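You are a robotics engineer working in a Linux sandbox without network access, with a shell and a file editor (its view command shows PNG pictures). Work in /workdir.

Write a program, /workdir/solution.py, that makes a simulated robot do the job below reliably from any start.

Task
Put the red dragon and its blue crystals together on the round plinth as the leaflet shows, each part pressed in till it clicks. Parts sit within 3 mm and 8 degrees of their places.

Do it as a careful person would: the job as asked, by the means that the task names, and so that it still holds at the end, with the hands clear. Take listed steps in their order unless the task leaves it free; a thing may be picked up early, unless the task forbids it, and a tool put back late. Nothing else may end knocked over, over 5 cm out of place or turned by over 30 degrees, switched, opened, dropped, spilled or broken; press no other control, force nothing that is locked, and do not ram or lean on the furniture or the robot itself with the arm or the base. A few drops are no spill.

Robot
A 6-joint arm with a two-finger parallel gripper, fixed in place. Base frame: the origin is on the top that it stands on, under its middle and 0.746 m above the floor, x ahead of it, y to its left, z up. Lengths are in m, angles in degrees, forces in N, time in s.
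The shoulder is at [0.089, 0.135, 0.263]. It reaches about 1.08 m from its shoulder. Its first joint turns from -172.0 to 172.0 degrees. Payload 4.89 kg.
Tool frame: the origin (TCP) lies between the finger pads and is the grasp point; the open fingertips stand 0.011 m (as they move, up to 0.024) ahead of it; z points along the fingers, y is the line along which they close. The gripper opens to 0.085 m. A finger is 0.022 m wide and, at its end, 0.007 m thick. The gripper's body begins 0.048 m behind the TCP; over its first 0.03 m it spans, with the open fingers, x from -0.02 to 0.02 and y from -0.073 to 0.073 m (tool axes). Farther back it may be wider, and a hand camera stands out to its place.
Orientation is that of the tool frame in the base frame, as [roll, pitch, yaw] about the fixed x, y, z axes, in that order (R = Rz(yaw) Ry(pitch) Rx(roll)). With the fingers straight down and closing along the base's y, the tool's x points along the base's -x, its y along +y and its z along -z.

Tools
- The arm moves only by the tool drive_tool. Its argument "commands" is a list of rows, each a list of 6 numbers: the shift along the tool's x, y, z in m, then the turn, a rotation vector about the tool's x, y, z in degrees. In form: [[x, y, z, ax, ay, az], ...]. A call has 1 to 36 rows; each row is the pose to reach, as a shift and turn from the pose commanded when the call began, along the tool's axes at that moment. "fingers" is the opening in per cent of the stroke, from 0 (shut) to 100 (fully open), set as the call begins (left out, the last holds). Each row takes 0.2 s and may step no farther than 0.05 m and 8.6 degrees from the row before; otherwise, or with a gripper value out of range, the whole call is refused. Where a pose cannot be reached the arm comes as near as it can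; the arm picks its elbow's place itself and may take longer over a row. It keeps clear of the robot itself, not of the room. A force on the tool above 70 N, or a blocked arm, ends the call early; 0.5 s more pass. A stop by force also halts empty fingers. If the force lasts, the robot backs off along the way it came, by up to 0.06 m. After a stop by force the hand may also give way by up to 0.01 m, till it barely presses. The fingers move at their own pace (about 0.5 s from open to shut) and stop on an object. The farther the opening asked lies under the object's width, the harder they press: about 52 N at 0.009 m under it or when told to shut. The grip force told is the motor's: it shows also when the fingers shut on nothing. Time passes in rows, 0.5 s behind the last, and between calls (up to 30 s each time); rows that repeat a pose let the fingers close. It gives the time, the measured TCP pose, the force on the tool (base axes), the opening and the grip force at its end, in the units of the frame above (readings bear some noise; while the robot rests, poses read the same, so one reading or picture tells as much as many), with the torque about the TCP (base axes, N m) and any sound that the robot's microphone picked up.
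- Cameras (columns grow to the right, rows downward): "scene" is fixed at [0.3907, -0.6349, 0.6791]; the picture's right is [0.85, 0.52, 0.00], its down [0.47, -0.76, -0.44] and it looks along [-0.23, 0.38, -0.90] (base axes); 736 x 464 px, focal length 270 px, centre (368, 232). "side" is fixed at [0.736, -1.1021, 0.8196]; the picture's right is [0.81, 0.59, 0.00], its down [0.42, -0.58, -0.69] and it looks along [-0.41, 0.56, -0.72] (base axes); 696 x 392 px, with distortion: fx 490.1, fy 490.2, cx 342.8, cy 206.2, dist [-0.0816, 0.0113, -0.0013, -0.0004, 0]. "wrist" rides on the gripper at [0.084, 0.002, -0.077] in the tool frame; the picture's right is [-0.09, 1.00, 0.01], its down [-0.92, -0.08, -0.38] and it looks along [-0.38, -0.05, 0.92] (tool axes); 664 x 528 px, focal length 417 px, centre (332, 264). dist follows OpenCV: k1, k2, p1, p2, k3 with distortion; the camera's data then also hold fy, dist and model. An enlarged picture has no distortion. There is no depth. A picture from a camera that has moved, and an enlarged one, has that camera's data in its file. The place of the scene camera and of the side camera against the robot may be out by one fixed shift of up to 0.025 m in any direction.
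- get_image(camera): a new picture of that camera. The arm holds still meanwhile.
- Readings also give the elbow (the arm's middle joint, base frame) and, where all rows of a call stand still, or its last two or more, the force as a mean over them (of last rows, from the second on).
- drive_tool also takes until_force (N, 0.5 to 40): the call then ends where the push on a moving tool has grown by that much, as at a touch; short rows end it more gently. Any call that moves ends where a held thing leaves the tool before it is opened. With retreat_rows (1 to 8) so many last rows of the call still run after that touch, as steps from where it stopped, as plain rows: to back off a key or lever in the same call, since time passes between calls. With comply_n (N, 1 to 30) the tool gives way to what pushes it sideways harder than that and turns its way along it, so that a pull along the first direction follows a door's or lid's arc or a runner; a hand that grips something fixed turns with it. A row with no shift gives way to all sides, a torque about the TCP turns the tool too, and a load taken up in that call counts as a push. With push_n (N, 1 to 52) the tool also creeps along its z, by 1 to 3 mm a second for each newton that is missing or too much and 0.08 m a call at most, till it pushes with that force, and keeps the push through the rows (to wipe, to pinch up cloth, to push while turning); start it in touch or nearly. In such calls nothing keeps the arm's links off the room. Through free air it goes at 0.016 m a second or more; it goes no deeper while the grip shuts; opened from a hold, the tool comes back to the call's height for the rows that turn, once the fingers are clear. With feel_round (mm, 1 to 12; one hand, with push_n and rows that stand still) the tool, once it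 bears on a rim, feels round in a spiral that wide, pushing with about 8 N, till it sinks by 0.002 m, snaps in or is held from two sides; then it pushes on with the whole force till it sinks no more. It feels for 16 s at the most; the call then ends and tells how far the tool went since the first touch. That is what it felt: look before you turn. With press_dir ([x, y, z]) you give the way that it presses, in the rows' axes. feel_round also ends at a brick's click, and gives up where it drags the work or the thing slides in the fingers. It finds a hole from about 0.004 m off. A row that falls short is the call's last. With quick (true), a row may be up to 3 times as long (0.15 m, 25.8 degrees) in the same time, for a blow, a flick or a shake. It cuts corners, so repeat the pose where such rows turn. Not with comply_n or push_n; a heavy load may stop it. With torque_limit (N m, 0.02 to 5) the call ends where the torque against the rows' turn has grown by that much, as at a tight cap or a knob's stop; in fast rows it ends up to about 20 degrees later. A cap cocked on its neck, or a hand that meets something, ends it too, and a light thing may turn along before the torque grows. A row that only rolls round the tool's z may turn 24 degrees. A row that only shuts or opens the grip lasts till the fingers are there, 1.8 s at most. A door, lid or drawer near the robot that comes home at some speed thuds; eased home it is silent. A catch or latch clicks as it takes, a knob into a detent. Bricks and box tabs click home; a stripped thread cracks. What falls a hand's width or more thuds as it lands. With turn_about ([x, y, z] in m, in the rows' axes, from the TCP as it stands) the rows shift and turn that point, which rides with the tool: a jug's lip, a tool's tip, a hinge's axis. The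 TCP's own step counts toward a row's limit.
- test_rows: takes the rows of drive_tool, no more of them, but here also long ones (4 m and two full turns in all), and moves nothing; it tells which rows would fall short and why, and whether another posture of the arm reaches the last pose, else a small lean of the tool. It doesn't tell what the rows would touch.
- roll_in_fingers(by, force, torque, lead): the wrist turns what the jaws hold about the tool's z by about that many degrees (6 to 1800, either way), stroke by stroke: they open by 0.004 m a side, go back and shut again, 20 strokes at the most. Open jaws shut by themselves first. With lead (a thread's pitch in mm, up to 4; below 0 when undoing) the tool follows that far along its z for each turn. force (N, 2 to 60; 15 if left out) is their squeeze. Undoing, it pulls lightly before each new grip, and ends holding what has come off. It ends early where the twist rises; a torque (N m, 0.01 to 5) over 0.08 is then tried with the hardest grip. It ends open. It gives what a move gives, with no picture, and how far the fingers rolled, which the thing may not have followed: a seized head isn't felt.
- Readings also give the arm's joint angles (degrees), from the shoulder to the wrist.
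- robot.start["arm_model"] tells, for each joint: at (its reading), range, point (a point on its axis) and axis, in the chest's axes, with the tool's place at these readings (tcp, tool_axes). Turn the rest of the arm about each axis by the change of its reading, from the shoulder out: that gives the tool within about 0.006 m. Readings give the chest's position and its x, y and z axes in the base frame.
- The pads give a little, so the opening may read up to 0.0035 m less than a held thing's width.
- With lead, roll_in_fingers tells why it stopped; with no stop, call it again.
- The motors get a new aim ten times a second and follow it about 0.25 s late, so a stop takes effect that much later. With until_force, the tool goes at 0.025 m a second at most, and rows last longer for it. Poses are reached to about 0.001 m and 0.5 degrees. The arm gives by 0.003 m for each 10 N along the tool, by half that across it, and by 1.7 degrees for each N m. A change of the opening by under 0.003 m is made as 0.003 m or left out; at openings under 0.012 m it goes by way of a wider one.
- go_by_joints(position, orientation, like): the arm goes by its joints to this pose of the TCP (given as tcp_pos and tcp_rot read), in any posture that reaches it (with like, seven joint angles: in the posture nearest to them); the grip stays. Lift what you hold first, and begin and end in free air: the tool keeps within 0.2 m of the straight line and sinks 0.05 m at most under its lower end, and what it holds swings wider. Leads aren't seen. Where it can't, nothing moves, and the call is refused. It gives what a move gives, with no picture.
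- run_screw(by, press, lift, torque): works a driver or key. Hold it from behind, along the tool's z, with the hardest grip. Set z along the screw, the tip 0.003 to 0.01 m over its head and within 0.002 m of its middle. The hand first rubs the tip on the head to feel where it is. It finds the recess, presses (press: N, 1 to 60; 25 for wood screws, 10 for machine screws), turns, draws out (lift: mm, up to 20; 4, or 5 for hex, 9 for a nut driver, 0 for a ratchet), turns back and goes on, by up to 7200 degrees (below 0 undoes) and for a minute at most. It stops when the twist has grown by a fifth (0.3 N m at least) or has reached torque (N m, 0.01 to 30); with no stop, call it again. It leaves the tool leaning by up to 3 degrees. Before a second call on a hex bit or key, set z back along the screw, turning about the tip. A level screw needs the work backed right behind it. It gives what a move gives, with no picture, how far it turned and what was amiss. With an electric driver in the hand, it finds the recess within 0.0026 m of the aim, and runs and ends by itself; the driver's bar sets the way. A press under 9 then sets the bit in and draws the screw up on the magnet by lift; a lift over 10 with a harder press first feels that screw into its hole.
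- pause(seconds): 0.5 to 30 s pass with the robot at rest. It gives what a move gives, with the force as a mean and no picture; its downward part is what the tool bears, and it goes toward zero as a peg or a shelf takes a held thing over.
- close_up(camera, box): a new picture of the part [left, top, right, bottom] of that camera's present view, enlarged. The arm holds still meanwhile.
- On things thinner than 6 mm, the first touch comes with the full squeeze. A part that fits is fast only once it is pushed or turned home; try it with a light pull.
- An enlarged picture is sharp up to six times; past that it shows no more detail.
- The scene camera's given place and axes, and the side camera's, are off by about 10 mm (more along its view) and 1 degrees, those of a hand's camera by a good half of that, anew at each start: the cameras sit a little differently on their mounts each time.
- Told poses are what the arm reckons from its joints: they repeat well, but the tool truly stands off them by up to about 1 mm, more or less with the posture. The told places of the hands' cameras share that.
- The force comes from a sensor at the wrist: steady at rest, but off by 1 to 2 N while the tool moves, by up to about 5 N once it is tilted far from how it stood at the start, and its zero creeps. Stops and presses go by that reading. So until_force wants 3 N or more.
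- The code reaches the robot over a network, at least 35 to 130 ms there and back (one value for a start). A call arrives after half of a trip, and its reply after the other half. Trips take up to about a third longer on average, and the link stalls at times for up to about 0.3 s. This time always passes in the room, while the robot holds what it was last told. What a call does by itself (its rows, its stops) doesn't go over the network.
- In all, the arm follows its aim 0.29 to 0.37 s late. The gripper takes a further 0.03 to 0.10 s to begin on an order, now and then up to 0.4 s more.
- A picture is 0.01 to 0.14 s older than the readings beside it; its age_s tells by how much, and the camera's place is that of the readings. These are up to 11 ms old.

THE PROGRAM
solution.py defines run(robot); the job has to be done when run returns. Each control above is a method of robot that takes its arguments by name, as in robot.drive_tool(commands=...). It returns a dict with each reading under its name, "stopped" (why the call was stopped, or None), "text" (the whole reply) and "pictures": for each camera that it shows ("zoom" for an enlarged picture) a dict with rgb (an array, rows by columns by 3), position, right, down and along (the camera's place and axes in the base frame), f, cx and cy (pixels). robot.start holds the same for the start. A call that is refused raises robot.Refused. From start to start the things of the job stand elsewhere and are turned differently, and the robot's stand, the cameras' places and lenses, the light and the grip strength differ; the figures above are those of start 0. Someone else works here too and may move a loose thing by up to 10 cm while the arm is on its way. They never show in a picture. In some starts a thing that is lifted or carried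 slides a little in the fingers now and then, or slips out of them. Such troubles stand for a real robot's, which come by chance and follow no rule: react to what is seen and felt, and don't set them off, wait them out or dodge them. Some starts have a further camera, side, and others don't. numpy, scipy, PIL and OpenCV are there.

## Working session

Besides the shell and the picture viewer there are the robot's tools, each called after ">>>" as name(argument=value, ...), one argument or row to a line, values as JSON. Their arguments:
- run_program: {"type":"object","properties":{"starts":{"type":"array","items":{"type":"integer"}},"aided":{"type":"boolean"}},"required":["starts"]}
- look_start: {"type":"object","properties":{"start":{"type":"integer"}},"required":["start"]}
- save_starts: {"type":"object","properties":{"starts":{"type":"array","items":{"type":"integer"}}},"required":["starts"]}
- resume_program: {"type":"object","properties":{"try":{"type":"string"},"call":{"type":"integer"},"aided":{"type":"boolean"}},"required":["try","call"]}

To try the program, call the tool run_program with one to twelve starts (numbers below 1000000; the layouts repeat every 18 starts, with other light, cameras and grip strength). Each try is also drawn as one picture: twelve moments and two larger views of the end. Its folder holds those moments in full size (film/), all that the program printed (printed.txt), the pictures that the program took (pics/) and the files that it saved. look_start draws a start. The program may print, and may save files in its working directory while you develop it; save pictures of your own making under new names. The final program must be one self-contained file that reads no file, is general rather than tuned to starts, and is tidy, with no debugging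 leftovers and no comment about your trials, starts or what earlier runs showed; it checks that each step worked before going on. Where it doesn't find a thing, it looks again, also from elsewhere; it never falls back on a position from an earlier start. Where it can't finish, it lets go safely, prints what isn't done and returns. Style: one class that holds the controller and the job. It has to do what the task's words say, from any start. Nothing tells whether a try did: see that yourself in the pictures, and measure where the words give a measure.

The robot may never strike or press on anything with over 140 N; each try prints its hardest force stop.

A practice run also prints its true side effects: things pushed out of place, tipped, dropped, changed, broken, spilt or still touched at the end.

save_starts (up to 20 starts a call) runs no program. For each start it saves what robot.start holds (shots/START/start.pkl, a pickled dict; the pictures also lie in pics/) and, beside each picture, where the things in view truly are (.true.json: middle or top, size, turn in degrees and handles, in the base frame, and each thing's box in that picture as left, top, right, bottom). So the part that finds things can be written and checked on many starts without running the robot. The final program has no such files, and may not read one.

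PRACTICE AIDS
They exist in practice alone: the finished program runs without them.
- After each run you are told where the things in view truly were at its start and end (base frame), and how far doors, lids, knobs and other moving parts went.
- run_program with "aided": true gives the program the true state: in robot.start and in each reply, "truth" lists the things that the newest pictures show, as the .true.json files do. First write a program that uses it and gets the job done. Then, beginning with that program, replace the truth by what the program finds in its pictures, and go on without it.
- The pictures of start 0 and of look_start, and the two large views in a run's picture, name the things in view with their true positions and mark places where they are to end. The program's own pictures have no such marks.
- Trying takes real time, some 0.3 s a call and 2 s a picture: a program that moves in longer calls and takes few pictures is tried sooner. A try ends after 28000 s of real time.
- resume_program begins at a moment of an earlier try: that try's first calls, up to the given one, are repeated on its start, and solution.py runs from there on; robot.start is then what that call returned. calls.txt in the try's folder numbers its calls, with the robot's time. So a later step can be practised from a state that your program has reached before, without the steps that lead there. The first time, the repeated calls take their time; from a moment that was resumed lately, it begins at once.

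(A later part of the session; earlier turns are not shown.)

```bash
cd /workdir && wc -l src/* && cat src/i_grasp.py
```

```text
    83 src/a_geometry.py
   130 src/b_shapes.py
   111 src/c_mesh.py
   116 src/d_edges.py
   113 src/e_search.py
    63 src/f_calibrate.py
    84 src/g_arm.py
   167 src/h_room.py
   137 src/i_grasp.py
   105 src/j_survey.py
   789 src/z_job.py
  1898 total
# ---------------------------------------------------------------- grasps and regrasps

OPEN = 0.085
PLAY = 8 * MM
STAND_OFF = 0.035


def round_holds(a, b, width, cost, sides=range(0, 180, 20)):
    """Holds from many sides on the middle of a round limb that runs from a to b."""
    along = unit(np.subtract(b, a))
    across = unit([1, 0, 0] - along * along[0])
    return [(np.add(a, b) / 2, moved(turn(along * k), across), width, cost, False) for k in sides]


# Where a part can be held: middle, closing line, width (mm), cost, and whether the hold can press it home.
PEG_HOLDS = [((0, 0, -7), axis, 7.5, 5, False) for axis in ((1, 0, 0), (0, 1, 0))]
HOLDS = {
    "crystal": [((0, 0, z), axis, 21, cost, True) for axis in ((1, 0, 0), (0, 1, 0)) for z, cost in ((11, 0), (16.5, 0.7))]
               + round_holds((0, 0, 37), (0, 0, 45), 10.5, 3) + [((0, 0, 25), (0, 0, 1), 50, 5, False)],
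    "body": [((0, -2.1, 63), (1, 0, 0), 46.5, 0, True)] + [hold for x in BOTH for hold in (
        ((16 * x, -2.1, 67), (0, 1, 0), 16, 1, False), ((17 * x, -2.1, 35.7), (0, 0, 1), 71.4, 1, False),
        ((24 * x, 39, 4.7), (0, 0, 1), 9.5, 4, False))],
    "tail": [((0, 0.5, 7), (1, 0, 0), 20.5, 0, True)] + round_holds((0, 0, 2), (0, 1, 12), 20.5, 1, (-40, -20, 20, 40))
            + round_holds((1, 21, 23.3), (3.5, 35.6, 23.1), 15.4, 0.5, (*range(-90, 61, 15), 84))
            + round_holds((3, 35.6, 23), (9, 49.1, 23.4), 13.4, 3)
            + round_holds((22.5, 63, 29.5), (36, 67.5, 45), 10, 6.5, (-40, -20, 0))
            + round_holds((9.2, 49.7, 23), (21.4, 62.4, 29.2), 11.4, 12) + PEG_HOLDS,
    "neck": [((0, -8.3, 38), (1, 0, 0), 19.5, 0, True), ((0, -8.3, 38), (0, 1, 0), 19.5, 0.5, True),
             ((0, -4, 21), (1, 0, 0), 21.3, 0.5, True), ((0, -4.6, 23), (0, 1, 0.3), 20.3, 1, True),
             ((0, -2, 18), (0, 0, 1), 56.7, 3, False)]
            + round_holds((0, -3, 18), (0, -6, 28), 21, 4) + PEG_HOLDS,
    "head": [((0, -3.5, 14), (1, 0, 0), 25, 0, True), ((0, -18, 14), (0, 1, -0.1), 58.3, 2, False)]
            + round_holds((0, -22, 16), (0, -40, 14.2), 14, 2) + PEG_HOLDS
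            + [hold for x in BOTH for hold in round_holds((8.5 * x, 8, 25), (10.4 * x, 16, 32.7), 5.2, 4)],
}
for wing, x in zip(WINGS, (-1, 1)):
    HOLDS[wing] = [((4.5 * x, 0.8, 39), (0, 1, 0), 13, 0, True), ((10 * x, 0, 62), (0, 1, 0), 12.3, 2, False),
                   ((0, 0, 3), (1, 0, 0), 16, 2, False)] + PEG_HOLDS
    HOLDS[wing] += round_holds((2.8 * x, 0.7, 28), (6.4 * x, 0.8, 48), 13, 2)

# Which way is up, in a part's axes, when it rests on a table.
RESTS = {
    "crystal": [(0, 0, 1), (1, 0, 0), (-1, 0, 0), (0, 1, 0), (0, -1, 0)],
    "body": [(0, 0, 1), (0.99, 0, -0.15), (-0.99, 0, -0.15)],
    "tail": [(0.96, -0.26, 0.1), (0.77, -0.1, -0.62)],
    "neck": [(0.99, -0.08, -0.09), (-0.99, -0.08, -0.09), (0, -0.96, -0.29)],
    "head": [(0.94, 0.19, 0.27), (-0.94, 0.19, 0.27), (0.97, 0.18, -0.15), (-0.97, 0.18, -0.15)],
    **{wing: [(0.08 * x, -1, -0.04), (-0.16 * x, 0.99, 0)] for wing, x in zip(WINGS, (-1, 1))},
}


@cache
def bulk_of(name, scale):
    """Points on a part, without its small trimmings."""
    solids = [solid for solid in filled(SOLIDS[name])
              if solid[1] != YELLOW and not (solid[1] == IVORY and len(solid[3]) == 2)]
    return surface(mesh_of(solids, scale), 1.5 * MM)


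@cache
def grasps_of(name, scale):
    """Every way to hold a part: the tool's pose in the part's axes, the width, the cost and the hold's number."""
    cloud, found = cloud_of(bulk_of(name, scale), 1.5 * MM), []
    on_pad = [(depth, 0) for depth in (2, 3.2, 4.4, 5.5, 6.8, 9, 13)] + [
        (depth, aside * side) for depth, aside in ((2, 8), (3, 4), (5, 6), (7, 4), (10, 7)) for side in BOTH]
    roll, depth, aside = np.array([(np.radians(roll), *place) for roll in range(0, 360, 15) for place in on_pad]).T
    for number, (middle, axis, width, cost, firm) in enumerate(HOLDS[name]):
        y, width = unit(axis), width * scale * MM
        down = unit(np.cross(y, np.cross(y, [1e-3, 0, 1])))
        z = np.outer(np.cos(roll), down) + np.outer(np.sin(roll), np.cross(y, down))
        T = np.tile(np.eye(4), (len(z), 1, 1))
        T[:, :3, :3] = np.stack([np.cross(y, z), y + 0 * z, z], -1)
        T[:, :3, 3] = (np.multiply(middle, scale) + T[:, :3, 0] * aside[:, None] + z * depth[:, None]) * MM
        T[:, :3, 3] -= z * fingertip(width)
        keep = np.arange(len(T))
        for play, back, least in ((0, 0, -1.6), (PLAY, 0, -0.3), (PLAY, 0.01, 1), (PLAY, 0.025, 1)):
            balls = carried(T[keep] @ shift(-back * UP), hand_balls(width + play))
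            keep = keep[distance_to(cloud, balls, 2 * MM) > least * MM]
        cost = cost + 9 * np.exp(-(np.minimum(depth, 11 - abs(aside)) / 4.7) ** 2) + 0.04 * abs(aside)
        # The camera, on the tool's x side, sees little of a part that hangs away from it.
        shown = ((shape_of(name, scale).heart - T[:, :3, 3]) * T[:, :3, 0]).sum(1) / MM
        found += [(T[k] * [side, side, 1, 1], width, cost[k] + firm * np.clip(-0.1 * side * shown[k], 0, 2), firm, number)
                  for k in keep for side in BOTH]
    return Record(**dict(zip(("pose", "width", "cost", "firm", "hold"), map(np.array, zip(*found)))))


def hold_costs(room, place, grips, widths, thorough):
    """How awkward it is to hold a part at a place in each way; only thorough costs regard what stands around."""
    T = place @ grips
    slack = joint_room(joints_at(T))
    cost = np.where(slack > 1, (angle(T[:, :3, 2], -UP) / 60) ** 3 + 2 * np.exp(-abs(slack) / 8), np.inf)
    cost[T[:, 2, 2] > 0.1] = np.inf
    for width in np.unique(widths):
        some = np.flatnonzero((widths == width) & (cost < np.inf))
        balls = hand_balls(width + PLAY) + [0, 0, fingertip(width) - fingertip(width + PLAY), 0]
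        clear = (T[some, 2, :3] @ balls[:, :3].T - balls[:, 3]).min(1) + T[some, 2, 3] - room.table
        for rise, back in ((0, 0), (0, STAND_OFF), (0.025, 0), (0, 0.015), (0.012, 0)) if thorough else ():
            free = clear > MM
            beside = shift(rise * UP) @ T[some[free]] @ shift(-back * UP)
            clear[free] = np.minimum(clear[free], clearance(room, beside, balls, 8 * MM))
        cost[some] += np.where(clear > MM, 2 * np.exp((1 - np.clip(clear / MM, 1, 8)) / 2), np.inf)
    return cost


def plan_moves(room, grasps, start, places, fit_to_end, doubts):
    """Find the cheapest chain of grasps and places that takes a part from its start to a place that is a goal.

    Returns each first grasp's total cost, and notes at each place the cost that is left from there."""
    first = hold_costs(room, start, grasps.pose, grasps.width, True) + grasps.cost + doubts
    goals, fees = np.flatnonzero([place.goal for place in places]), np.array([place.fee for place in places])
    if np.isinf(first).all() or not len(goals):
        return first + np.inf
    costs = np.array([hold_costs(room, place.pose, grasps.pose, grasps.width, False) for place in places], np.float32)
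    checked = set()
    while True:
        ending = costs[goals] + fees[goals, None]
        holding, target = np.where(fit_to_end, ending.min(0), np.inf), goals[ending.argmin(0)]
        done = np.ones(len(target), bool)
        for _ in range(5):
            taking = costs + (holding + grasps.cost + doubts + 3).astype(np.float32)
            left = taking.min(1) + fees
            putting = costs + left[:, None].astype(np.float32)
            better = putting.min(0) < holding
            holding, target = np.minimum(holding, putting.min(0)), np.where(better, putting.argmin(0), target)
            done &= ~better
        chain = [(first + holding).argmin()]
        while len(chain) < 6 and not done[chain[-1]]:
            chain.append(taking[target[chain[-1]]].argmin())
        unchecked = set(target[chain]) - checked
        if not unchecked or np.isinf(first + holding).all():
            plan_moves.chain, plan_moves.checked = target[chain], len(checked)  #DEV
            for place, cost in zip(places, left):
                place.left = cost
            return first + holding
        for k in unchecked:
            costs[k] = hold_costs(room, places[k].pose, grasps.pose, grasps.width, True)
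        checked |= unchecked
```

```bash
cd /workdir && sed -n 1,420p src/z_job.py
```

```text
# ---------------------------------------------------------------- the controller and the job

SURE = 0.56
PRESS = 55


class Setback(Exception):
    """A step went wrong; a new look and a new try may mend it."""


class DragonBuilder:
    """Finds the kit with the hand camera, then mounts the parts in the leaflet's order."""

    def __init__(self, robot):
        self.robot, self.rng = robot, np.random.default_rng(3)
        self.held, self.clicks = None, 0
        self.read(robot.start)
        self.lens = view_of(robot.start["pictures"]["wrist"])
        self.camera = inverse(self.tool) @ self.lens.told
        self.camera_error, self.white = np.zeros(6), np.ones(3, np.float32)
        self.scale, self.sizes, self.table = 1.0, {"stand": 1.0}, 0.0
        self.poses, self.last_seen, self.on_table = {"stand": np.eye(4)}, {}, []
        self.mounted, self.pressed = [], []
        self.failures = {name: [] for name in SEATS}

    # ------------------------------------------------------------ moving

    def read(self, reply):
        self.tool = pose(Rotation.from_euler("xyz", reply["tcp_rot"], degrees=True).as_matrix(), reply["tcp_pos"])
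        self.gap = round(float(np.clip(reply["finger_gap"], 0, OPEN)), 4)
        self.force, self.touched = np.array(reply["wrist_force"]), bool(reply.get("stopped"))
        sounds = " ".join(line for line in reply["text"].split("\n") if "heard" in line)
        self.clicks += sounds.count("snap") - sounds.count("pop")
        if self.held and (self.gap < 1.2 * MM or reply["gripper_force"] < 3):
            name = self.held.name
            self.last_seen[name], self.held = np.r_[self.tool[:2, 3], self.table], None
            raise Setback(f"the {name} slipped out of the fingers")

    def drive(self, poses, gap=None, **options):
        """Drive through tool poses; tells whether the arm went all the way."""
        if gap is not None:
            options["fingers"] = float(np.clip(100 * gap / OPEN, 0, 100))
        for k in range(0, len(poses), 20):
            steps = [inverse(self.tool) @ T for T in poses[k:k + 20]]
            reply = self.robot.drive_tool(commands=[np.r_[T[:3, 3], turn_of(T)].tolist() for T in steps], **options)
            self.note(reply, options)  #DEV
            self.read(reply)
            if self.touched or "out of reach" in reply["text"]:
                return False
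        return True

    def glide(self, T, step=0.015, **options):
        return self.drive(straight(self.tool, T, step), **options)

    def set_fingers(self, gap):
        self.drive([self.tool] * 3, gap)

    def model(self, name):
        return model_of(name, self.sizes.get(name, self.scale))

    def racks(self):
        return [rack for rack in RACKS if rack in self.poses]

    def missing(self):
        return [name for name in SEATS if name not in self.poses and not (self.held and self.held.name == name)]

    def room(self, without=()):
        """All that the arm has to keep clear of.

        Unseen things may reach up to floor, and a held part is carried behind edge, over the table."""
        things = tuple((name, self.sizes.get(name, self.scale), tuple(T.ravel())) for name, T in self.poses.items()
                       if name not in without)
        room = Record(cloud=cloud_around(things), table=self.table - MM, floor=0.3, wall=shift([0, 9, 0]), edge=-9)
        if "leaflet" in self.poses:
            room.floor = 0.14 if set(WINGS) & set(self.missing()) else 0.06
            room.wall = self.poses["leaflet"] @ shift([0, 0.12, 0])
        for rack in self.racks():
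            room.wall[:3, :3] = self.poses[rack][:3, :3]
            room.edge = self.poses[rack][:3, 3] @ room.wall[:3, 1] - 0.24 if self.held else room.edge
        return room

    def load(self, *gaps):
        """Balls that fill the hand, as it is and at further openings, and what it holds."""
        balls = [hand_balls(gap) for gap in {round(gap, 3) for gap in (self.gap,) + gaps}]
        if self.held:
            points = moved(inverse(self.held.grip), thinned(self.model(self.held.name).skin, 7 * MM))
            balls.append(np.c_[points, np.full(len(points), 3 * MM)])
        return np.concatenate(balls)

    def travel(self, goal, gap=None, gentle=0.0):
        """Go to a pose round everything known, by feel for a last gentle stretch; tells whether there was a way."""
        trip = self.room(), self.tool, goal, self.load(gap or self.gap), self.rng
        sweeps = route(*trip) or route(*trip) or route(*trip)
        if sweeps is None:
            self.log("no route", joints_at(self.tool).round(), joints_at(goal).round())  #DEV
            return False
        for T in sweeps:
            rows = T[:0:-3][::-1]
            far = np.flatnonzero(length((rows - goal)[:, :3, 3]) >= gentle).max(initial=-1) + 1
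            if not (self.drive(rows[:far], gap) and self.drive(rows[far:], gap, until_force=10)):
                touched = self.touched
                self.glide(T[max(0, length((T - self.tool).reshape(-1, 16)).argmin() - 3)])
                if touched:
                    raise Setback("the hand met something on its way")
                return False
        return self.glide(goal)

    # ------------------------------------------------------------ looking

    def look(self, centre=None, radius=None):
        """A picture from the hand camera, enlarged around a place if one is given."""
        if centre is None:
            view = view_of(self.robot.get_image(camera="wrist")["pictures"]["wrist"])
        else:
            seen, size = moved(inverse(self.tool @ self.camera), centre), np.array(self.lens.rgb.shape[1::-1])
            half = size * np.clip(radius * self.lens.f / max(seen[2], 0.03) / size[1], 1 / 12, 1 / 2)
            middle = np.clip(to_pixels(self.lens, seen), half, size - half)
            box = np.round(np.r_[middle - half, middle + half]).astype(int).tolist()
            view = view_of(self.robot.close_up(camera="wrist", box=box)["pictures"]["zoom"])
        view.tool, view.gap = view.told @ inverse(self.camera), self.gap
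        self.keep(view)  #DEV
        view.rgb *= self.white
        view.pose = nudged(view.told, self.camera_error)
        return self.covered([view], self.poses)[0]

    def covered(self, views, sought=()):
        """Mark in views what the hand and the known things hide, but for the things sought."""
        for view in views:
            things = {name: T for name, T in self.poses.items() if name != "stand"}
            if self.held:
                things[self.held.name] = view.tool @ inverse(self.held.grip)
            names = [name for name in things if name not in sought]
            mesh = joined([hand_mesh(view.gap, slice(5))] + [self.model(name).mesh for name in names],
                          [view.tool] + [things[name] for name in names])
            shown, near = render(view, mesh, np.eye(4))
            view.cover = cv2.dilate(near.astype(np.float32), np.ones((3, 3)))
            view.colours = np.where(shown >= 0, mesh.colours[mesh.patches[shown]], NOTHING)
        return views

    def aimed_at(self, centre, roll, lean, distance, aside=(0, 0)):
        """The tool pose from which the camera has a place in view, in its middle or aside of that."""
        yaw = heading(centre - SHOULDER) + 166 - roll
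        T = turn(UP * yaw) @ turn([lean[1], lean[0], 0]) @ turn([180, 0, 0])
        return shift(centre - moved(T @ self.camera, distance * np.r_[aside, 1])) @ T

    def roomy(self, T):
        room = self.room()
        return T[clearance(room, T, self.load(OPEN), 0.03, room.floor) > 0.018]

    def look_round(self, centre, radius, distance=0.24, sought=()):
        """Visit poses that show a place from ever new sides, with nothing in between, and a wing not edge on."""
        T = np.array([self.aimed_at(centre, roll, (forward, sideways), far) for roll in range(-160, 161, 20)
                      for forward in (-25, 0, 20) for sideways in (-20, 0, 20) for far in (distance, distance + 0.1)])
        T = self.roomy(T)
        sights, tree = (T @ self.camera)[:, :3, 3] - centre, self.room(sought).cloud.tree
        lines = centre + unit(sights)[:, None, None] * np.arange(0.01, 0.2, 0.006)[:, None, None] \
            + directions(12) * radius * 0.5
        hidden = (tree.query(lines, distance_upper_bound=4 * MM)[0] < 1).any(1).mean(1)
        costs = 6 * hidden + 10 * length(sights) + (angle(sights, UP) / 45) ** 2
        if len(sought) == 1 and sought[0] in WINGS:
            costs += 2 * np.exp(-(unit(sights) @ self.poses[sought[0]][:3, 1] / 0.4) ** 2)
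        while np.isfinite(costs).any():
            best = np.argmin(costs + length(joints_at(T) - joints_at(self.tool)) / 150)
            costs[best] = np.inf
            if self.travel(T[best]):
                costs += np.maximum(55 - angle(sights, sights[best]), 0) / 8
                yield

    def views_of(self, centre, radius, count, sought=()):
        return [self.look(centre, radius) for _ in islice(self.look_round(centre, radius, sought=sought), count)]

    def look_from_high(self, centre, roll):
        """A wide picture from above everything on the table, or None where the arm can't get."""
        T = level([centre[0], centre[1], 0.36], heading(centre - SHOULDER) + 166 - roll) @ turn([180, 0, 0])
        return self.look() if joint_room(joints_at(T)) > 0 and self.travel(T, OPEN) else None

    # ------------------------------------------------------------ finding the kit

    def slide_to(self, place):
        poses = straight(self.tool, pose(self.tool[:3, :3], place), 0.03)
        self.drive(list(takewhile(lambda T: joint_room(joints_at(T)) > -3, poses)))

    def get_over_plinth(self):
        """Rise, swing clear of the stand's pole and go over the plinth; yields the rough places where it may be."""
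        spots = [spot_plinth(view_of(picture), np.array([0.35, 0, 0.015]), 0.95)
                 for picture in self.robot.start["pictures"].values()]
        places = [spot.place for spot in sorted(spots, key=lambda spot: -spot.score) if spot.score > 0.12]
        places += [moved(turn(UP * yaw, SHOULDER), [0.62, 0, 0.015]) for yaw in (0, -35, 35, -70, 70)]
        self.slide_to(np.maximum(self.tool[:3, 3], [-9, -9, 0.36]))
        pan = joints_at(self.tool)[0]
        if not -100 < pan < 80:
            self.drive([turn(UP * k, SHOULDER) @ self.tool for k in np.linspace(0, np.clip(pan, -100, 80) - pan, 30)])
        self.slide_to(np.r_[self.tool[:2, 3], 0.36])
        self.slide_to(np.r_[places[0][:2], 0.36])
        for place in places:
            view = self.look_from_high(place, 45 * np.sign(joints_at(self.tool)[5]))
            if view:
                spot = spot_plinth(view, place, 0.5)
                self.log("plinth spot", place, spot.place, spot.score)  #DEV
                if spot.score > 0.1:
                    yield spot.place

    def survey(self):
        """Find the leaflet and the plinth, calibrate the hand camera on the plinth, and find every part."""
        for centre in self.get_over_plinth():
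            self.poses = {"stand": np.eye(4)}
            way = np.sign(joints_at(self.tool)[5])
            wide = list(filter(None, (self.look_from_high(centre, way * roll) for roll in (135, 45, -45, -135))))
            if len(wide) < 2:
                continue
            self.balance(wide, wide, centre)
            if self.find_leaflet(wide, centre * [1, 1, 0], 5) and self.calibrate(centre, wide):
                self.find_leaflet(self.covered(wide, ["leaflet"]), self.poses["plinth"][:3, 3], 0.5)
                self.find_missing(wide)
                return True
        raise Setback("the plinth and the leaflet weren't found")

    def balance(self, views, others, centre):
        """Make the stone of the plinth grey, in the other views and from now on."""
        stone = centre + directions(300)[None] * [0.045, 0.045, 0]
        colour = np.median(np.concatenate([sample(view.rgb, project(view, stone))[0] for view in views]), 0) + 1
        self.white = self.white * colour.mean() / colour
        for view in others:
            view.rgb *= colour.mean() / colour

    def find_leaflet(self, views, plinth, doubt):
        for view in views:
            view.doubt = doubt
        fit = fit_leaflet(views, mesh_of(SOLIDS["leaflet"]), plinth)
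        self.log("leaflet", fit.share, fit.pose[:3, 3], fit.size)  #DEV
        if fit.share > 0.4:
            self.poses["leaflet"], self.sizes["leaflet"] = fit.pose, fit.size
        return fit.share > 0.4

    def calibrate(self, centre, wide):
        """Look at the plinth from many sides: that gives the camera's true seat, the plinth and the kit's size."""
        shots = ((-140, 0, 0.3, (0, 0)), (-100, 0, 0.3, (0.42, 0)), (-60, 25, 0.3, (0, -0.3)),
                 (-20, -10, 0.3, (-0.42, 0)), (20, 15, 0.33, (0, 0)), (60, -20, 0.28, (0.42, -0.2)),
                 (100, 5, 0.3, (-0.42, -0.2)), (140, -10, 0.27, (0, 0)))
        for _ in range(2):
            views = []
            for roll, lean, distance, aside in shots[::-1 if joints_at(self.tool)[5] > 0 else 1]:
                T = self.roomy(np.array([self.aimed_at(centre, roll, (lean + (12 - lean) * k, 0), distance + 0.1 * k,
                                                       np.multiply(aside, 1 - k * k)) for k in np.linspace(0, 1, 9)]))
                if len(T) and self.travel(T[0]):
                    views.append(self.look(centre, 0.115))
            if len(views) < 4:
                return False
            self.camera_error, points = camera_error(views, centre)
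            for view in views + wide:
                view.pose = nudged(view.told, self.camera_error)
            top = np.median(np.r_[points[length(points - centre) < 0.06, 2], 0.022])
            fit = fit_plinth(views[3:] + views[:3], mesh_of(SOLIDS["plinth"]), np.r_[centre[:2], top - 0.0255],
                             (0.93, 1.0), 4)
            self.log("plinth", len(views), fit.share, fit.pose[:3, 3], fit.size, top, self.camera_error)  #DEV
            if fit.share > 0.62:
                self.poses["plinth"], self.scale, self.table = fit.pose, fit.size, fit.pose[2, 3]
                self.balance(views, wide, centre)
                return True
            centre = spot_plinth(self.look(), centre, 0.3).place
        return False

    def find_missing(self, views, near=None):
        """Look at every coloured lump that isn't accounted for, in ever more of the table, till no part is missing."""
        middle = moved(self.poses["leaflet"], [0, -0.33, 0])
        places = [moved(self.poses["leaflet"], [x, y, 0]) for y, row in ((-0.33, (-0.25, 0.25, 0, -0.5, 0.5)),
                                                                         (-0.05, (-0.4, 0.4))) for x in row]
        if near is not None:
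            places = [near] + sorted(places, key=lambda place: length(place - near))
        for place in [None] * bool(views) + places:
            if place is not None:
                views = views[-6:] + self.wide_views(place, 2)
            tried = []
            for blue in (False, True):
                while names := [name for name in self.missing() if (name == "crystal") == blue]:
                    lumps = [lump for lump in blobs(self.covered(views), middle, 0.7, blue)
                             if all(length(lump.centre - other) > 0.02 for other in tried)]
                    if not lumps or len(tried) > 9:
                        break
                    tried.append(lumps[0].centre)
                    self.identify(lumps[0], names, views)
            if not self.missing():
                return

    def wide_views(self, place, count):
        views = []
        for _ in islice(self.look_round(place, 0.05, 0.38, list(self.poses.keys() - {"stand", "leaflet"})), count):
            views.append(self.look())
        return views

    def identify(self, lump, names, wide):
        """Find out from close by which part a lump is and how it lies."""
        views = self.covered(self.views_of(lump.centre, np.clip(lump.radius + 0.035, 0.07, 0.11), 2))
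        lumps = blobs(views + wide, np.r_[lump.centre[:2], self.table], 0.12, names == ["crystal"])
        if len(views) < 2 or not lumps:
            return
        lump = max(lumps, key=lambda other: other.size / (0.02 + length(other.centre - lump.centre)) ** 2)

        def unlikeness(name):
            points = thinned(self.model(name).skin, 6 * MM)
            radius = np.percentile(length(points - points.mean(0)), 90)
            return (abs(np.log(len(points) / lump.size)) + 2 * abs(np.log(radius / lump.radius))
                    + ((name in WINGS) != (lump.top > self.table + 0.085)))

        fits = {}
        for name in sorted(names, key=unlikeness):
            if name in WINGS and not fits.keys() & WINGS and self.find_racked_wing(lump, views, wide):
                return
            fits[name] = search(views, shape_of(name, self.scale), lump.centre, 0.008)
            self.log("  try", name, fits[name].share, lump.centre, lump.size, lump.radius, lump.top)  #DEV
            if fits[name].share > 0.7 and (name not in WINGS or set(WINGS) & set(names) <= fits.keys()):
                break
        name = max(fits, key=lambda name: fits[name].share)
        if fits[name].share > SURE:
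            self.poses[name] = fits[name].pose
            self.on_table.append(moved(fits[name].pose, shape_of(name, self.scale).middle))

    def find_racked_wing(self, lump, views, wide):
        """A wing that stands upright, and the rack under it, which also tells the two wings apart."""
        pairs = [(name, rack) for name, rack in zip(WINGS, RACKS) if name in self.missing() and rack not in self.poses]
        upright = dict(freedom=UP, count=3, turns=Rotation.from_rotvec(np.outer(np.linspace(0, 2 * np.pi, 400), UP)))
        for limits in (upright, {}) if pairs and lump.top > self.table + 0.07 else ():
            fits = []
            for name, rack in pairs:
                fit = search(views, shape_of(name, self.scale), lump.centre, 0.012, **limits)
                under = fit_standing(views + wide, self.model(rack).mesh,
                                     level([*fit.pose[:2, 3], self.table], heading(fit.pose[:, 0])), 1,
                                     (8, 5, 3, 2, 1, 1), (2, 2, 0.5, 3, 0.01))
                fits.append(Record(share=min(fit.share, under.share), poses={name: fit.pose, rack: under.pose}))
                self.log("  try", name, fit.share, under.share, lump.centre)  #DEV
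            if best_of(fits).share > 0.5:
                self.poses.update(best_of(fits).poses)
                return True
        return False

    def seat_of(self, name):
        return self.poses["plinth"] @ shift(np.multiply(SEATS[name], self.scale * MM))

    def dragon(self, middle):
        """The plinth with what is mounted on it, as one shape."""
        seats = [inverse(self.poses["plinth"]) @ self.seat_of(name) for name in self.mounted]
        return Record(mesh=joined([self.model(name).mesh for name in ["plinth"] + self.mounted], [np.eye(4)] + seats),
                      middle=moved(inverse(self.poses["plinth"]), middle))

    def set_plinth(self, T):
        self.poses["plinth"] = T
        self.poses.update({name: self.seat_of(name) for name in self.mounted})

    def find_plinth_again(self):
        names, centre = ["plinth"] + self.mounted, self.poses["plinth"][:3, 3] + 0.018 * UP
        for _ in range(3):
            spots = [spot_plinth(view, centre, 0.35) for view in self.wide_views(centre, 2)]
            centre = max(spots, key=lambda spot: spot.score).place if spots else centre
            self.set_plinth(pose(self.poses["plinth"][:3, :3], np.r_[centre[:2], self.table]))
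            views = self.covered(self.views_of(centre, 0.115, 3, names), names)
            fit = fit_plinth(views, self.dragon(centre).mesh, self.poses["plinth"][:3, 3], (1,), 0.01)
            self.log("plinth again", fit.share, fit.pose[:3, 3])  #DEV
            if fit.share > SURE:
                return self.set_plinth(fit.pose)
        raise Setback("the plinth wasn't found again")

    def check_around(self, place, but):
        """Make sure with a wide picture that the things around a place, but one, still are where they were."""
        for view in self.wide_views(place, 1):
            doubted = []
            for name in self.loose(but):
                shape, T = shape_of(name, self.scale), self.poses[name]
                heart = moved(T, shape.heart)
                if within(view, project(view, heart), 15):
                    votes = vote_map(self.covered([view], [name])[0], heart, shape.radius)
                    if vote([votes], shape, T[None, :3, :3], heart[None])[0] * MM ** 2 < -0.15 * shape.areas.min():
                        doubted.append(name)
            centre = self.poses["plinth"][:3, 3]
            if within(view, project(view, centre), 20):
                fit = refine(self.covered([view], ["plinth"] + self.mounted), self.dragon(centre), self.poses["plinth"],
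                             (3, 2, 1), (1, 1, 0.5, 0.1, 0.1, 0.5))
                self.log("plinth check", fit.share, "doubted", doubted)  #DEV
                if fit.share < 0.45:
                    self.find_plinth_again()
            for name in doubted:
                self.locate(name)

    def loose(self, but):
        return [name for name in SEATS if name in self.poses and name not in self.mounted + [but]]

    def locate(self, name):
        """Look closely at how a part lies now, and search if it isn't where it was; returns the views that show it."""
        shape = shape_of(name, self.scale)
        for _ in range(3):
            if name not in self.poses:
                self.find_missing([], self.last_seen.get(name))
            if name not in self.poses:
                break
            guess = self.poses[name]
            views = self.covered(self.views_of(moved(guess, shape.middle), shape.radius + 0.012, 2, [name]), [name])
            fit = refine(views, shape, guess)
            if fit.share < 0.68 and views:
                fit = best_of([fit, search(views, shape, moved(guess, shape.heart), 0.008)])
            self.log("locate", name, fit.share, np.round(apart(guess, fit.pose), 4), "up", fit.pose[2, :3].round(2))  #DEV
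            if fit.share > SURE:
                self.poses[name] = fit.pose
                return views
            self.last_seen[name] = self.poses.pop(name)[:3, 3]
        return []

    def in_seat(self, name, height):
        """Whether a part stands in its seat, less than a height from home."""
        error = inverse(self.seat_of(name)) @ self.poses[name]
        turned = min(length(turn_of(error @ turn(UP * yaw))) for yaw in range(0, 360, 90 if name == "crystal" else 360))
        return length(error[:2, 3]) < 2.8 * MM and abs(error[2, 3]) < height and turned < 7.5

    # ------------------------------------------------------------ planning

    def free_spots(self, room, radius):
        """Up to five spots of the table with room for a part."""
        # The table top is convex, so it lies under everything between the things that stand on it.
        feet = [moved(T, self.model(name).mesh.points) for name, T in self.poses.items() if name in ("leaflet",) + RACKS]
        sides = ConvexHull(np.vstack(feet + self.on_table + [self.poses["plinth"][:3, 3]])[:, :2]).equations
        spots = level_grid(np.r_[self.poses["plinth"][:2, 3], self.table], 0.5, 0.015).reshape(-1, 3)
        spots = spots[(spots[:, :2] @ sides[:, :2].T + sides[:, 2]).max(1) < -0.4 * radius]
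```

```bash
cd /workdir && sed -n 420,789p src/z_job.py
```

```text
        spots = spots[(spots[:, :2] @ sides[:, :2].T + sides[:, 2]).max(1) < -0.4 * radius]
        free = cKDTree(thinned(room.cloud.tree.data * [1, 1, 0], 4 * MM)[:, :2]).query(spots[:, :2])[0] - radius
        for _ in range(5):
            if free.max() > 4 * MM:
                yield spots[free.argmax()]
                free[length(spots - spots[free.argmax()]) < 0.09] = 0

    def places_for(self, name, room):
        """Where a part can be put: its seat first, then free rack holes and free spots on the table.

        Places near the table's front edge cost more. A wing can also lean on a rack, which lets a finger under it."""
        bulk, shape, mm, places = bulk_of(name, self.scale), shape_of(name, self.scale), self.scale * MM, []
        pegged = bulk[:, 2].min() < -MM

        def add(T, on, fee):
            depth = 0 if on == "table" else (10.5 if pegged else 6.8) * mm
            fee += 8 * max(-0.32 - moved(inverse(self.poses["leaflet"]), T[:3, 3])[1], 0) * (on != "plinth")
            places.append(Record(pose=T, on=on, depth=depth, fee=fee, left=fee + 5, misses=0, goal=on == "plinth"))

        def is_free(points):
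            return np.isinf(room.cloud.tree.query(points, distance_upper_bound=6 * MM)[0]).all()

        for yaw in range(0, 360, 90 if name == "crystal" else 360):
            add(self.seat_of(name) @ turn(UP * yaw), "plinth", 8 if name == "head" else 0)
        for rack in self.racks() if pegged else ():
            for y, yaw in product((0,) + RACK_HOLES[rack], range(0, 360, 90)):
                T = self.poses[rack] @ level([0, y * mm, RACK_TOP * mm], yaw - PEG_TURNS.get(name, 0))
                if is_free(moved(T, bulk[bulk[:, 2] > 8 * MM])):
                    add(T, rack, 1)
        spots = list(self.free_spots(room, shape.radius))
        for up in RESTS[name]:
            lying = pose(Rotation.align_vectors(UP, up)[0].as_matrix())
            for spot, yaw in product(spots, range(0, 360, 45)):
                T = lying @ shift(-shape.middle)
                add(level(spot - UP * moved(T, bulk)[:, 2].min(), yaw) @ T, "table", 0.5 if up[2] == 1 else 2)
            leaning = turn([0, -23, 0]) @ turn(-UP * heading(lying[:, 2])) @ lying
            leaning[:3, 3] = -79 * mm, -moved(leaning, shape.middle)[1], -moved(leaning, bulk)[:, 2].min()
            for rack, y, yaw in product(self.racks() if name in WINGS else (), (-35, -90, -145), (0, 180)):
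                T = self.poses[rack] @ level([0, y * mm, 0], yaw) @ leaning
                if is_free(moved(T, bulk) + 0.01 * UP):
                    add(T, "table", 2)
        return places

    def plan(self, name, without=(), keep_out=None):
        """The grasps that can begin to bring a part home, or else out of some balls, best first, and its places."""
        grasps, room = grasps_of(name, self.scale), self.room([name, *without])
        places, final = self.places_for(name, room), grasps.firm | (keep_out is not None)
        doubts = np.zeros(len(grasps.cost))
        for k in self.failures[name]:
            alike = length((grasps.pose - grasps.pose[k])[:, :3, :3].reshape(-1, 9)) < 0.8
            doubts += (grasps.hold == grasps.hold[k]) * (0.7 + 1.5 * alike) + alike
        if keep_out is not None:
            places, points = [place for place in places if not place.goal], thinned(self.model(name).skin, 0.015)
            for place in places:
                away = length(moved(place.pose, points)[:, None] - keep_out[:, :3]) - keep_out[:, 3]
                place.goal, place.fee = True, place.fee + 200 * max(0.06 - away.min(), 0)
        total = plan_moves(room, grasps, self.poses[name], places, final, doubts ** 2 / 3)
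        self.log("plan", name, total.min(), total.min() < np.inf and [places[k].on for k in plan_moves.chain], without, keep_out is not None)  #DEV
        return [Record(number=k, pose=grasps.pose[k], width=grasps.width[k], final=final[k], cost=total[k])
                for k in np.argsort(total)[:60] if total[k] < np.inf], places

    def next_move(self, name):
        """The part to move next, with its grasps and places: the one named, or a loose one that is in its way."""
        grasps, places = self.plan(name)
        if grasps:
            return name, grasps, places
        points = np.array([self.poses[name][:3, 3], self.seat_of(name)[:3, 3]])
        near = sorted(self.loose(name), key=lambda other: length(self.poses[other][:3, 3] - points).min())
        for others in [[other] for other in near] + [near[:count] for count in range(2, len(near) + 1)]:
            for grasp in self.plan(name, others)[0][:1]:
                T = (self.poses[name] @ grasp.pose)[None]
                keep_out = np.r_[carried(T, hand_balls(OPEN))[0], arm_balls(joints_at(T))[0], np.c_[points, [0.08, 0.12]]]
                for other in others:
                    grasps, places = self.plan(other, keep_out=keep_out)
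                    if grasps:
                        return other, grasps, places
        raise Setback(f"there is no way to take the {name} to its seat")

    # ------------------------------------------------------------ handling a part

    def reach_for(self, name, grasps):
        """Bring the open hand up to a part, for the best grasp that the arm gets to."""
        for grasp in grasps[:2] + grasps[2::8]:
            self.failures[name].append(grasp.number)
            if self.travel(self.poses[name] @ grasp.pose @ shift(-STAND_OFF * UP), grasp.width + PLAY, 0.04):
                return grasp
        raise Setback(f"the hand doesn't get to the {name}")

    def pick(self, name, grasps):
        """Take a last look at a part from close by, close in on it and grip it."""
        shape, T, grasp = shape_of(name, self.scale), self.poses[name], self.reach_for(name, grasps)
        self.log("grasp", grasps_of(name, self.scale).hold[grasp.number], "z", grasp.pose[:3, 2].round(2), "tilt", angle(self.tool[:3, 2], -UP).round())  #DEV
        view = self.look(moved(T, shape.middle), shape.radius + 0.005)
        fit = refine(self.covered([view], [name]), shape, T, doubt=(0.7, 0.7, 0.5, 0.7, 0.7, 0.7))
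        self.log("pregrasp", fit.share, ((fit.pose - T)[:3, 3] / MM).round(1))  #DEV
        if 0 < fit.share < 0.42:
            raise Setback(f"the {name} isn't where it was")
        T = fit.pose @ grasp.pose
        if self.glide(T, 0.004, until_force=6) or apart(self.tool, T)[0] < 2.5 * MM:
            self.set_fingers(0)
            self.log("gripped", self.gap / MM, grasp.width / MM, self.force)  #DEV
            if self.gap > max(1.5 * MM, 0.75 * grasp.width - 4 * MM):
                self.held = Record(name=name, grip=inverse(fit.pose) @ self.tool, grasp=grasp)
                del self.poses[name]
                return
            self.set_fingers(grasp.width + PLAY)
        self.glide(T @ shift(-STAND_OFF * UP))
        raise Setback(f"the fingers didn't get hold of the {name}")

    def held_pose(self):
        return self.tool @ inverse(self.held.grip)

    def pinch(self):
        """Where the fingers squeeze the held part, in its axes."""
        return moved(self.held.grip, UP * (fingertip(self.gap) - 8 * MM))

    def check_held(self):
        """See how the part sits in the fingers; a big change has to fit clearly better. Returns the view."""
        name, T = self.held.name, self.held_pose()
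        shape = shape_of(name, self.scale)
        pinned = Record(mesh=shape.mesh, middle=self.pinch())
        views = self.covered([self.look(moved(T, shape.middle), shape.radius + 0.012)], [name])
        fit = Record(share=-1)
        for degrees in np.r_[[0 * UP], 2 * np.eye(3), -2 * np.eye(3), 4 * directions(8)]:
            if fit.share < 0.86:
                other = refine(views, pinned, T @ turn(degrees, pinned.middle), (2, 2, 1.2, 0.8, 0.5), [0.7] * 3 + [3] * 3)
                fit = other if other.share > fit.share + 0.06 else fit
        for slid in (0.7, 4, 2):
            if fit.share < 0.72:
                turns = Rotation.from_matrix(T[:3, :3]) * Rotation.from_rotvec(self.rng.normal(size=(300, 3)) * 0.25)
                for other in (refine(views, pinned, T, (8, 6, 4, 3, 2, 1.2, 0.8, 0.5), [slid] * 3 + [6] * 3),
                              search(views, shape, moved(T, shape.heart), 0.002, turns=turns, count=4)):
                    if other.share > max(fit.share + 0.1, 0.55) and other.support > 1.2 * fit.support:
                        fit = other
        E = inverse(T) @ fit.pose  #DEV
        self.log("in hand", fit.share, (E[:3, 3] / MM).round(1), turn_of(E).round(1), "gap", self.gap / MM)  #DEV
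        if fit.share > 0.45:
            self.held.grip = inverse(fit.pose) @ self.tool
        return views[0]

    def lift(self):
        """Raise the held part a little, the way that is most clear.

        Held near its middle, it gets a light grip, since a hard one flings a part that slips."""
        if self.gap > 7.5 * MM and length(self.pinch() - shape_of(self.held.name, self.scale).heart) < 0.027:
            self.set_fingers(self.gap - 3.5 * MM)
        ways = np.r_[[UP], directions(60)[:14]]
        room, load = self.room(), self.load()
        clear = sum(clearance(room, np.array([shift(way * far) @ self.tool for way in ways]), load, 6 * MM)
                    for far in (0.008, 0.016, 0.025))
        upright = self.held_pose()[2, 2] > 0.98
        self.glide(shift(0.025 * ways[0 if upright else np.argmax(clear + 0.01 * ways[:, 2])]) @ self.tool, 0.005)

    def carry(self, places):
        """Take the held part to just over the best place that it can be put in with this grip."""
        room, held = self.room(), self.held
        best_fee = min(place.fee for place in places if place.goal)
        costs = np.array([place.fee - best_fee if place.goal and held.grasp.final else place.left for place in places])
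        misses = sum(place.misses for place in places)
        costs = costs.clip(0, 60) + [3 * (place.misses + misses * (place.depth > 0)) + hold_costs(
            room, shift(2 * MM * UP) @ place.pose, held.grip[None], np.array([held.grasp.width]), True)[0] for place in places]
        for k in np.argsort(costs)[:8]:
            over = shift(UP * (places[k].depth + 0.012)) @ places[k].pose
            if costs[k] < np.inf and self.travel(over @ held.grip, gentle=0.03):
                self.log("carried to", places[k].on, costs[k], "up", places[k].pose[2, :3].round(2), "tilt", angle(self.tool[:3, 2], -UP).round())  #DEV
                return places[k]
        raise Setback(f"there is no place for the {held.name} in this grip")

    def aim(self, place, view):
        """Correct a place by what the view from just over it shows."""
        T, mouth = self.poses[place.on], place.pose[:3, 3]
        if place.on == "plinth":
            names, shape = ["plinth"] + self.mounted, self.dragon(mouth)
        else:
            names, shape = [place.on], Record(mesh=self.model(place.on).mesh, middle=moved(inverse(T), mouth))
        fit = refine(self.covered([view], names), shape, T, doubt=(0.8, 0.8, 0.4, 0.05, 0.05, 0.3))
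        self.log("aim", fit.share, ((moved(fit.pose, shape.middle) - mouth) / MM).round(1), turn_of(inverse(T) @ fit.pose)[2])  #DEV
        if fit.share > 0.4:
            place.pose = fit.pose @ inverse(T) @ place.pose
        elif place.on == "plinth" and fit.share:
            self.find_plinth_again()
            return np.less(apart(T, self.poses["plinth"]), (2 * MM, 1)).all()
        return True

    def all_clicked(self):
        return self.clicks > len(self.mounted)

    def press(self, place, force, rest):
        """Press the held part down till it clicks or bears the force, then ease off; tells whether it went in.

        On the rim of a hole it slides round in a spiral, turning to and fro. It gives way before it levers anything loose."""
        k = np.linspace(0, 1, 121)
        twist = {"body": 0.8, "crystal": 3}.get(self.held.name, 7) * k * np.sin(21 * k)
        spiral = np.c_[2.6 * k ** 0.5 * np.cos(41 * k ** 0.5), 2.6 * k ** 0.5 * np.sin(41 * k ** 0.5), 0 * k, twist]
        rim, borne = place.depth / MM - 1.8, 0
        for _ in range(80):
            push, (*aside, height) = self.force - rest, (self.held_pose() - place.pose)[:3, 3] / MM
            inside = not place.depth or height < 0.47 * place.depth / MM
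            rim = max(rim, height) if push[2] > 2.5 else rim
            wanted = force if inside else min(force, 4.5 + 3 * max(rim - height, 0))
            bears, high = push[2] > 0.75 * wanted, place.depth and height > 2.5
            self.log("   press", len(spiral), (moved(inverse(place.pose), self.held_pose()[:3, 3]) / MM).round(1), (push @ place.pose[:3, :3]).round(1))  #DEV
            borne += inside and bears
            if borne > (10 if high else 2) or self.all_clicked() or max(-height, length(aside)) > 4 or len(spiral) < 4:
                break
            sideways = unit(push[:2] + 1e-6) * np.clip((length(push[:2]) - 3 * bool(bears and high)) / 6, 0, 0.8)
            steps = np.r_[sideways, np.clip((push[2] - wanted) / 5, -1.5, 1), 0][None]
            if bears and high:
                steps, spiral = steps + (spiral[1:4] - spiral[0]) * [1, 1, 1, height > rim - 1.5], spiral[3:]
            self.drive([shift(step[:3] * MM) @ turn(step[3] * UP, self.held_pose()[:3, 3]) @ self.tool for step in steps])
        for _ in range(6):
            push = self.force - rest
            if length(push) < 3.5:
                break
            self.drive([shift(np.clip(push / [8, 8, 5], -6, 6) * MM) @ self.tool])
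        if borne and force == PRESS:
            self.pressed.append(self.held.name)
        return self.all_clicked() or not place.depth or inside and height > -4

    def lower(self, place):
        """Set the held part down or into its hole; tells whether it is there."""
        T, home = place.pose @ self.held.grip, place.on == "plinth" and self.held.grasp.final
        for rise in (6 * MM, 3 * MM):
            self.glide(shift(UP * (place.depth + rise)) @ T)
        rest = self.force
        self.glide(shift(-2 * MM * UP) @ T, 0.001, until_force=3.5)
        inside = self.press(place, PRESS if home else 9 if place.depth else 3, rest)
        if self.all_clicked() or not (inside and place.depth):
            return inside
        self.check_held()
        error = inverse(place.pose) @ self.held_pose()
        self.log("in hole", (error[:3, 3] / MM).round(1), turn_of(error).round(1))  #DEV
        return length(error[:2, 3]) < 3 * MM and error[2, 3] < 0.55 * place.depth and angle(error[:3, 2], UP) < 12

    def put(self, places):
        """Put the held part in the best of its places, and tell which that was."""
        self.lift()
        for _ in range(7):
            self.check_held()
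            place, grip = self.carry(places), self.held.grip
            self.set_fingers(0)
            view = self.check_held()
            if place.on != "table" and not self.aim(place, view):
                places = self.places_for(self.held.name, self.room())
            elif np.less(apart(grip, self.held.grip), (3 * MM, 4)).all():
                if self.lower(place):
                    return place
                place.misses += 1
            self.lift()
        raise Setback(f"the {self.held.name} didn't go into its hole")

    def release(self):
        held, T = self.held, self.held_pose()
        self.poses[held.name], self.held = T, None
        self.set_fingers(max(self.gap, held.grasp.width) + PLAY)
        self.glide(self.tool @ shift(-STAND_OFF * UP), 0.008)

    def put_back(self, T):
        """Set the held part down where it lay or, if there is no way there, on what is below."""
        with suppress(Setback):
            self.travel(shift(0.02 * UP) @ T @ self.held.grip, gentle=0.03)
        if self.held:
            self.glide(shift(-0.3 * UP) @ self.tool, 0.003, until_force=4)
            self.release()

    def transfer(self, name, grasps, places):
        """Take a part one step on its way; the hand ends empty."""
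        start, seated = self.poses[name], self.in_seat(name, (3 if name in self.pressed else 8) * MM)
        self.pick(name, grasps)
        try:
            if seated and self.held.grasp.final:
                self.press(places[0], PRESS, self.force)
            elif self.put(places).on != "table":
                self.failures[name].pop()
            self.release()
        finally:
            if self.held:
                self.put_back(start)

    # ------------------------------------------------------------ the job

    def check_plinth(self, views, place):
        """Note how the plinth stands after a part was pushed into it."""
        fit = refine(self.covered(views, ["plinth"] + self.mounted), self.dragon(place), self.poses["plinth"],
                     (6, 4, 3, 2, 1.2, 0.8, 0.5), (3, 3, 0.2, 0.02, 0.02, 2))
        self.log("plinth after", fit.share, ((fit.pose - self.poses["plinth"])[:3, 3] / MM).round(1))  #DEV
        if fit.share > 0.5:
            self.set_plinth(fit.pose)
        else:
            self.find_plinth_again()

    def press_others_again(self):
        """Press the mounted parts once more, till the one that has popped loose clicks."""
        for name in self.mounted:
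            grasps, places = self.plan(name)
            firm = [grasp for grasp in grasps if grasp.final]
            if firm and not self.all_clicked():
                with suppress(Setback):
                    self.transfer(name, firm, places)

    def cost_after(self, name, mounted):
        """What it would cost to bring a part home once some others are mounted."""
        poses = self.poses
        self.poses = poses | {other: self.seat_of(other) for other in mounted}
        grasps, self.poses = self.plan(name)[0], poses
        return grasps[0].cost if grasps else 99

    def keep_in_reach(self, name):
        """Move a part away from the plinth if the growing dragon would bar the way to it."""
        centre = self.poses["plinth"][:3, 3]
        if name in self.poses and length(self.poses[name][:3, 3] - centre) < 0.25:
            later = self.cost_after(name, takewhile(name.__ne__, SEATS))
            if later > 30 and later > self.cost_after(name, ["crystal", "body"]) + 8 and self.locate(name):
                self.transfer(name, *self.plan(name, keep_out=np.r_[centre, 0.14][None]))

    def advance(self, name):
        """Look how a part lies and take it one step on; tells whether it has clicked and sits in its place."""
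        if name in self.poses and not self.all_clicked():
            self.check_around(self.poses[name][:3, 3], name)
        views = self.locate(name)
        if not views:
            raise Setback(f"the {name} wasn't found")
        if self.all_clicked() or apart(self.poses[name], self.seat_of(name))[0] < 0.015:
            self.check_plinth(views, self.poses[name][:3, 3])
            E = inverse(self.seat_of(name)) @ self.poses[name]  #DEV
            self.log("SEATED", name, self.clicks, (E[:3, 3] / MM).round(1), turn_of(E).round(1))  #DEV
        if self.in_seat(name, 3 * MM) and (self.all_clicked() or self.pressed.count(name) > 1):
            if not self.all_clicked():
                self.press_others_again()
            if not self.all_clicked():
                print(f"The {name} sits in its place, but no click was heard.")
            self.mounted.append(name)
            self.clicks = len(self.mounted)
            self.set_plinth(self.poses["plinth"])
            return True
        self.clicks = min(self.clicks, len(self.mounted))
        self.transfer(*self.next_move(name))
        return False

    def keep_trying(self, tries, step, *things):
        """Repeat a step till it succeeds, or fails again and again in the same way."""
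        troubles = ["a part didn't click home"]
        while tries and troubles[-6:].count(troubles[-1]) < 6:
            tries -= 1
            try:
                if step(*things):
                    return
            except (Setback, self.robot.Refused) as setback:
                self.log("SETBACK", setback)  #DEV
                troubles.append(str(setback))
        raise Setback(troubles[-1])

    def run(self):
        try:
            self.keep_trying(3, self.survey)
            for name in SEATS:
                self.checkpoint(name)  #DEV
                self.keep_trying(16, self.advance, name)
                for later in ("neck", "head") if name == "body" else ():
                    with suppress(Setback):
                        self.keep_in_reach(later)
            print("The dragon and its crystals are in their places.")
        except Setback as trouble:
            print(f"Stopped: {trouble}. Not mounted: {', '.join(name for name in SEATS if name not in self.mounted)}.")
        with suppress(Setback):
            self.travel(shift(0.08 * UP) @ self.tool)


def run(robot):
    DragonBuilder(robot).run()
```

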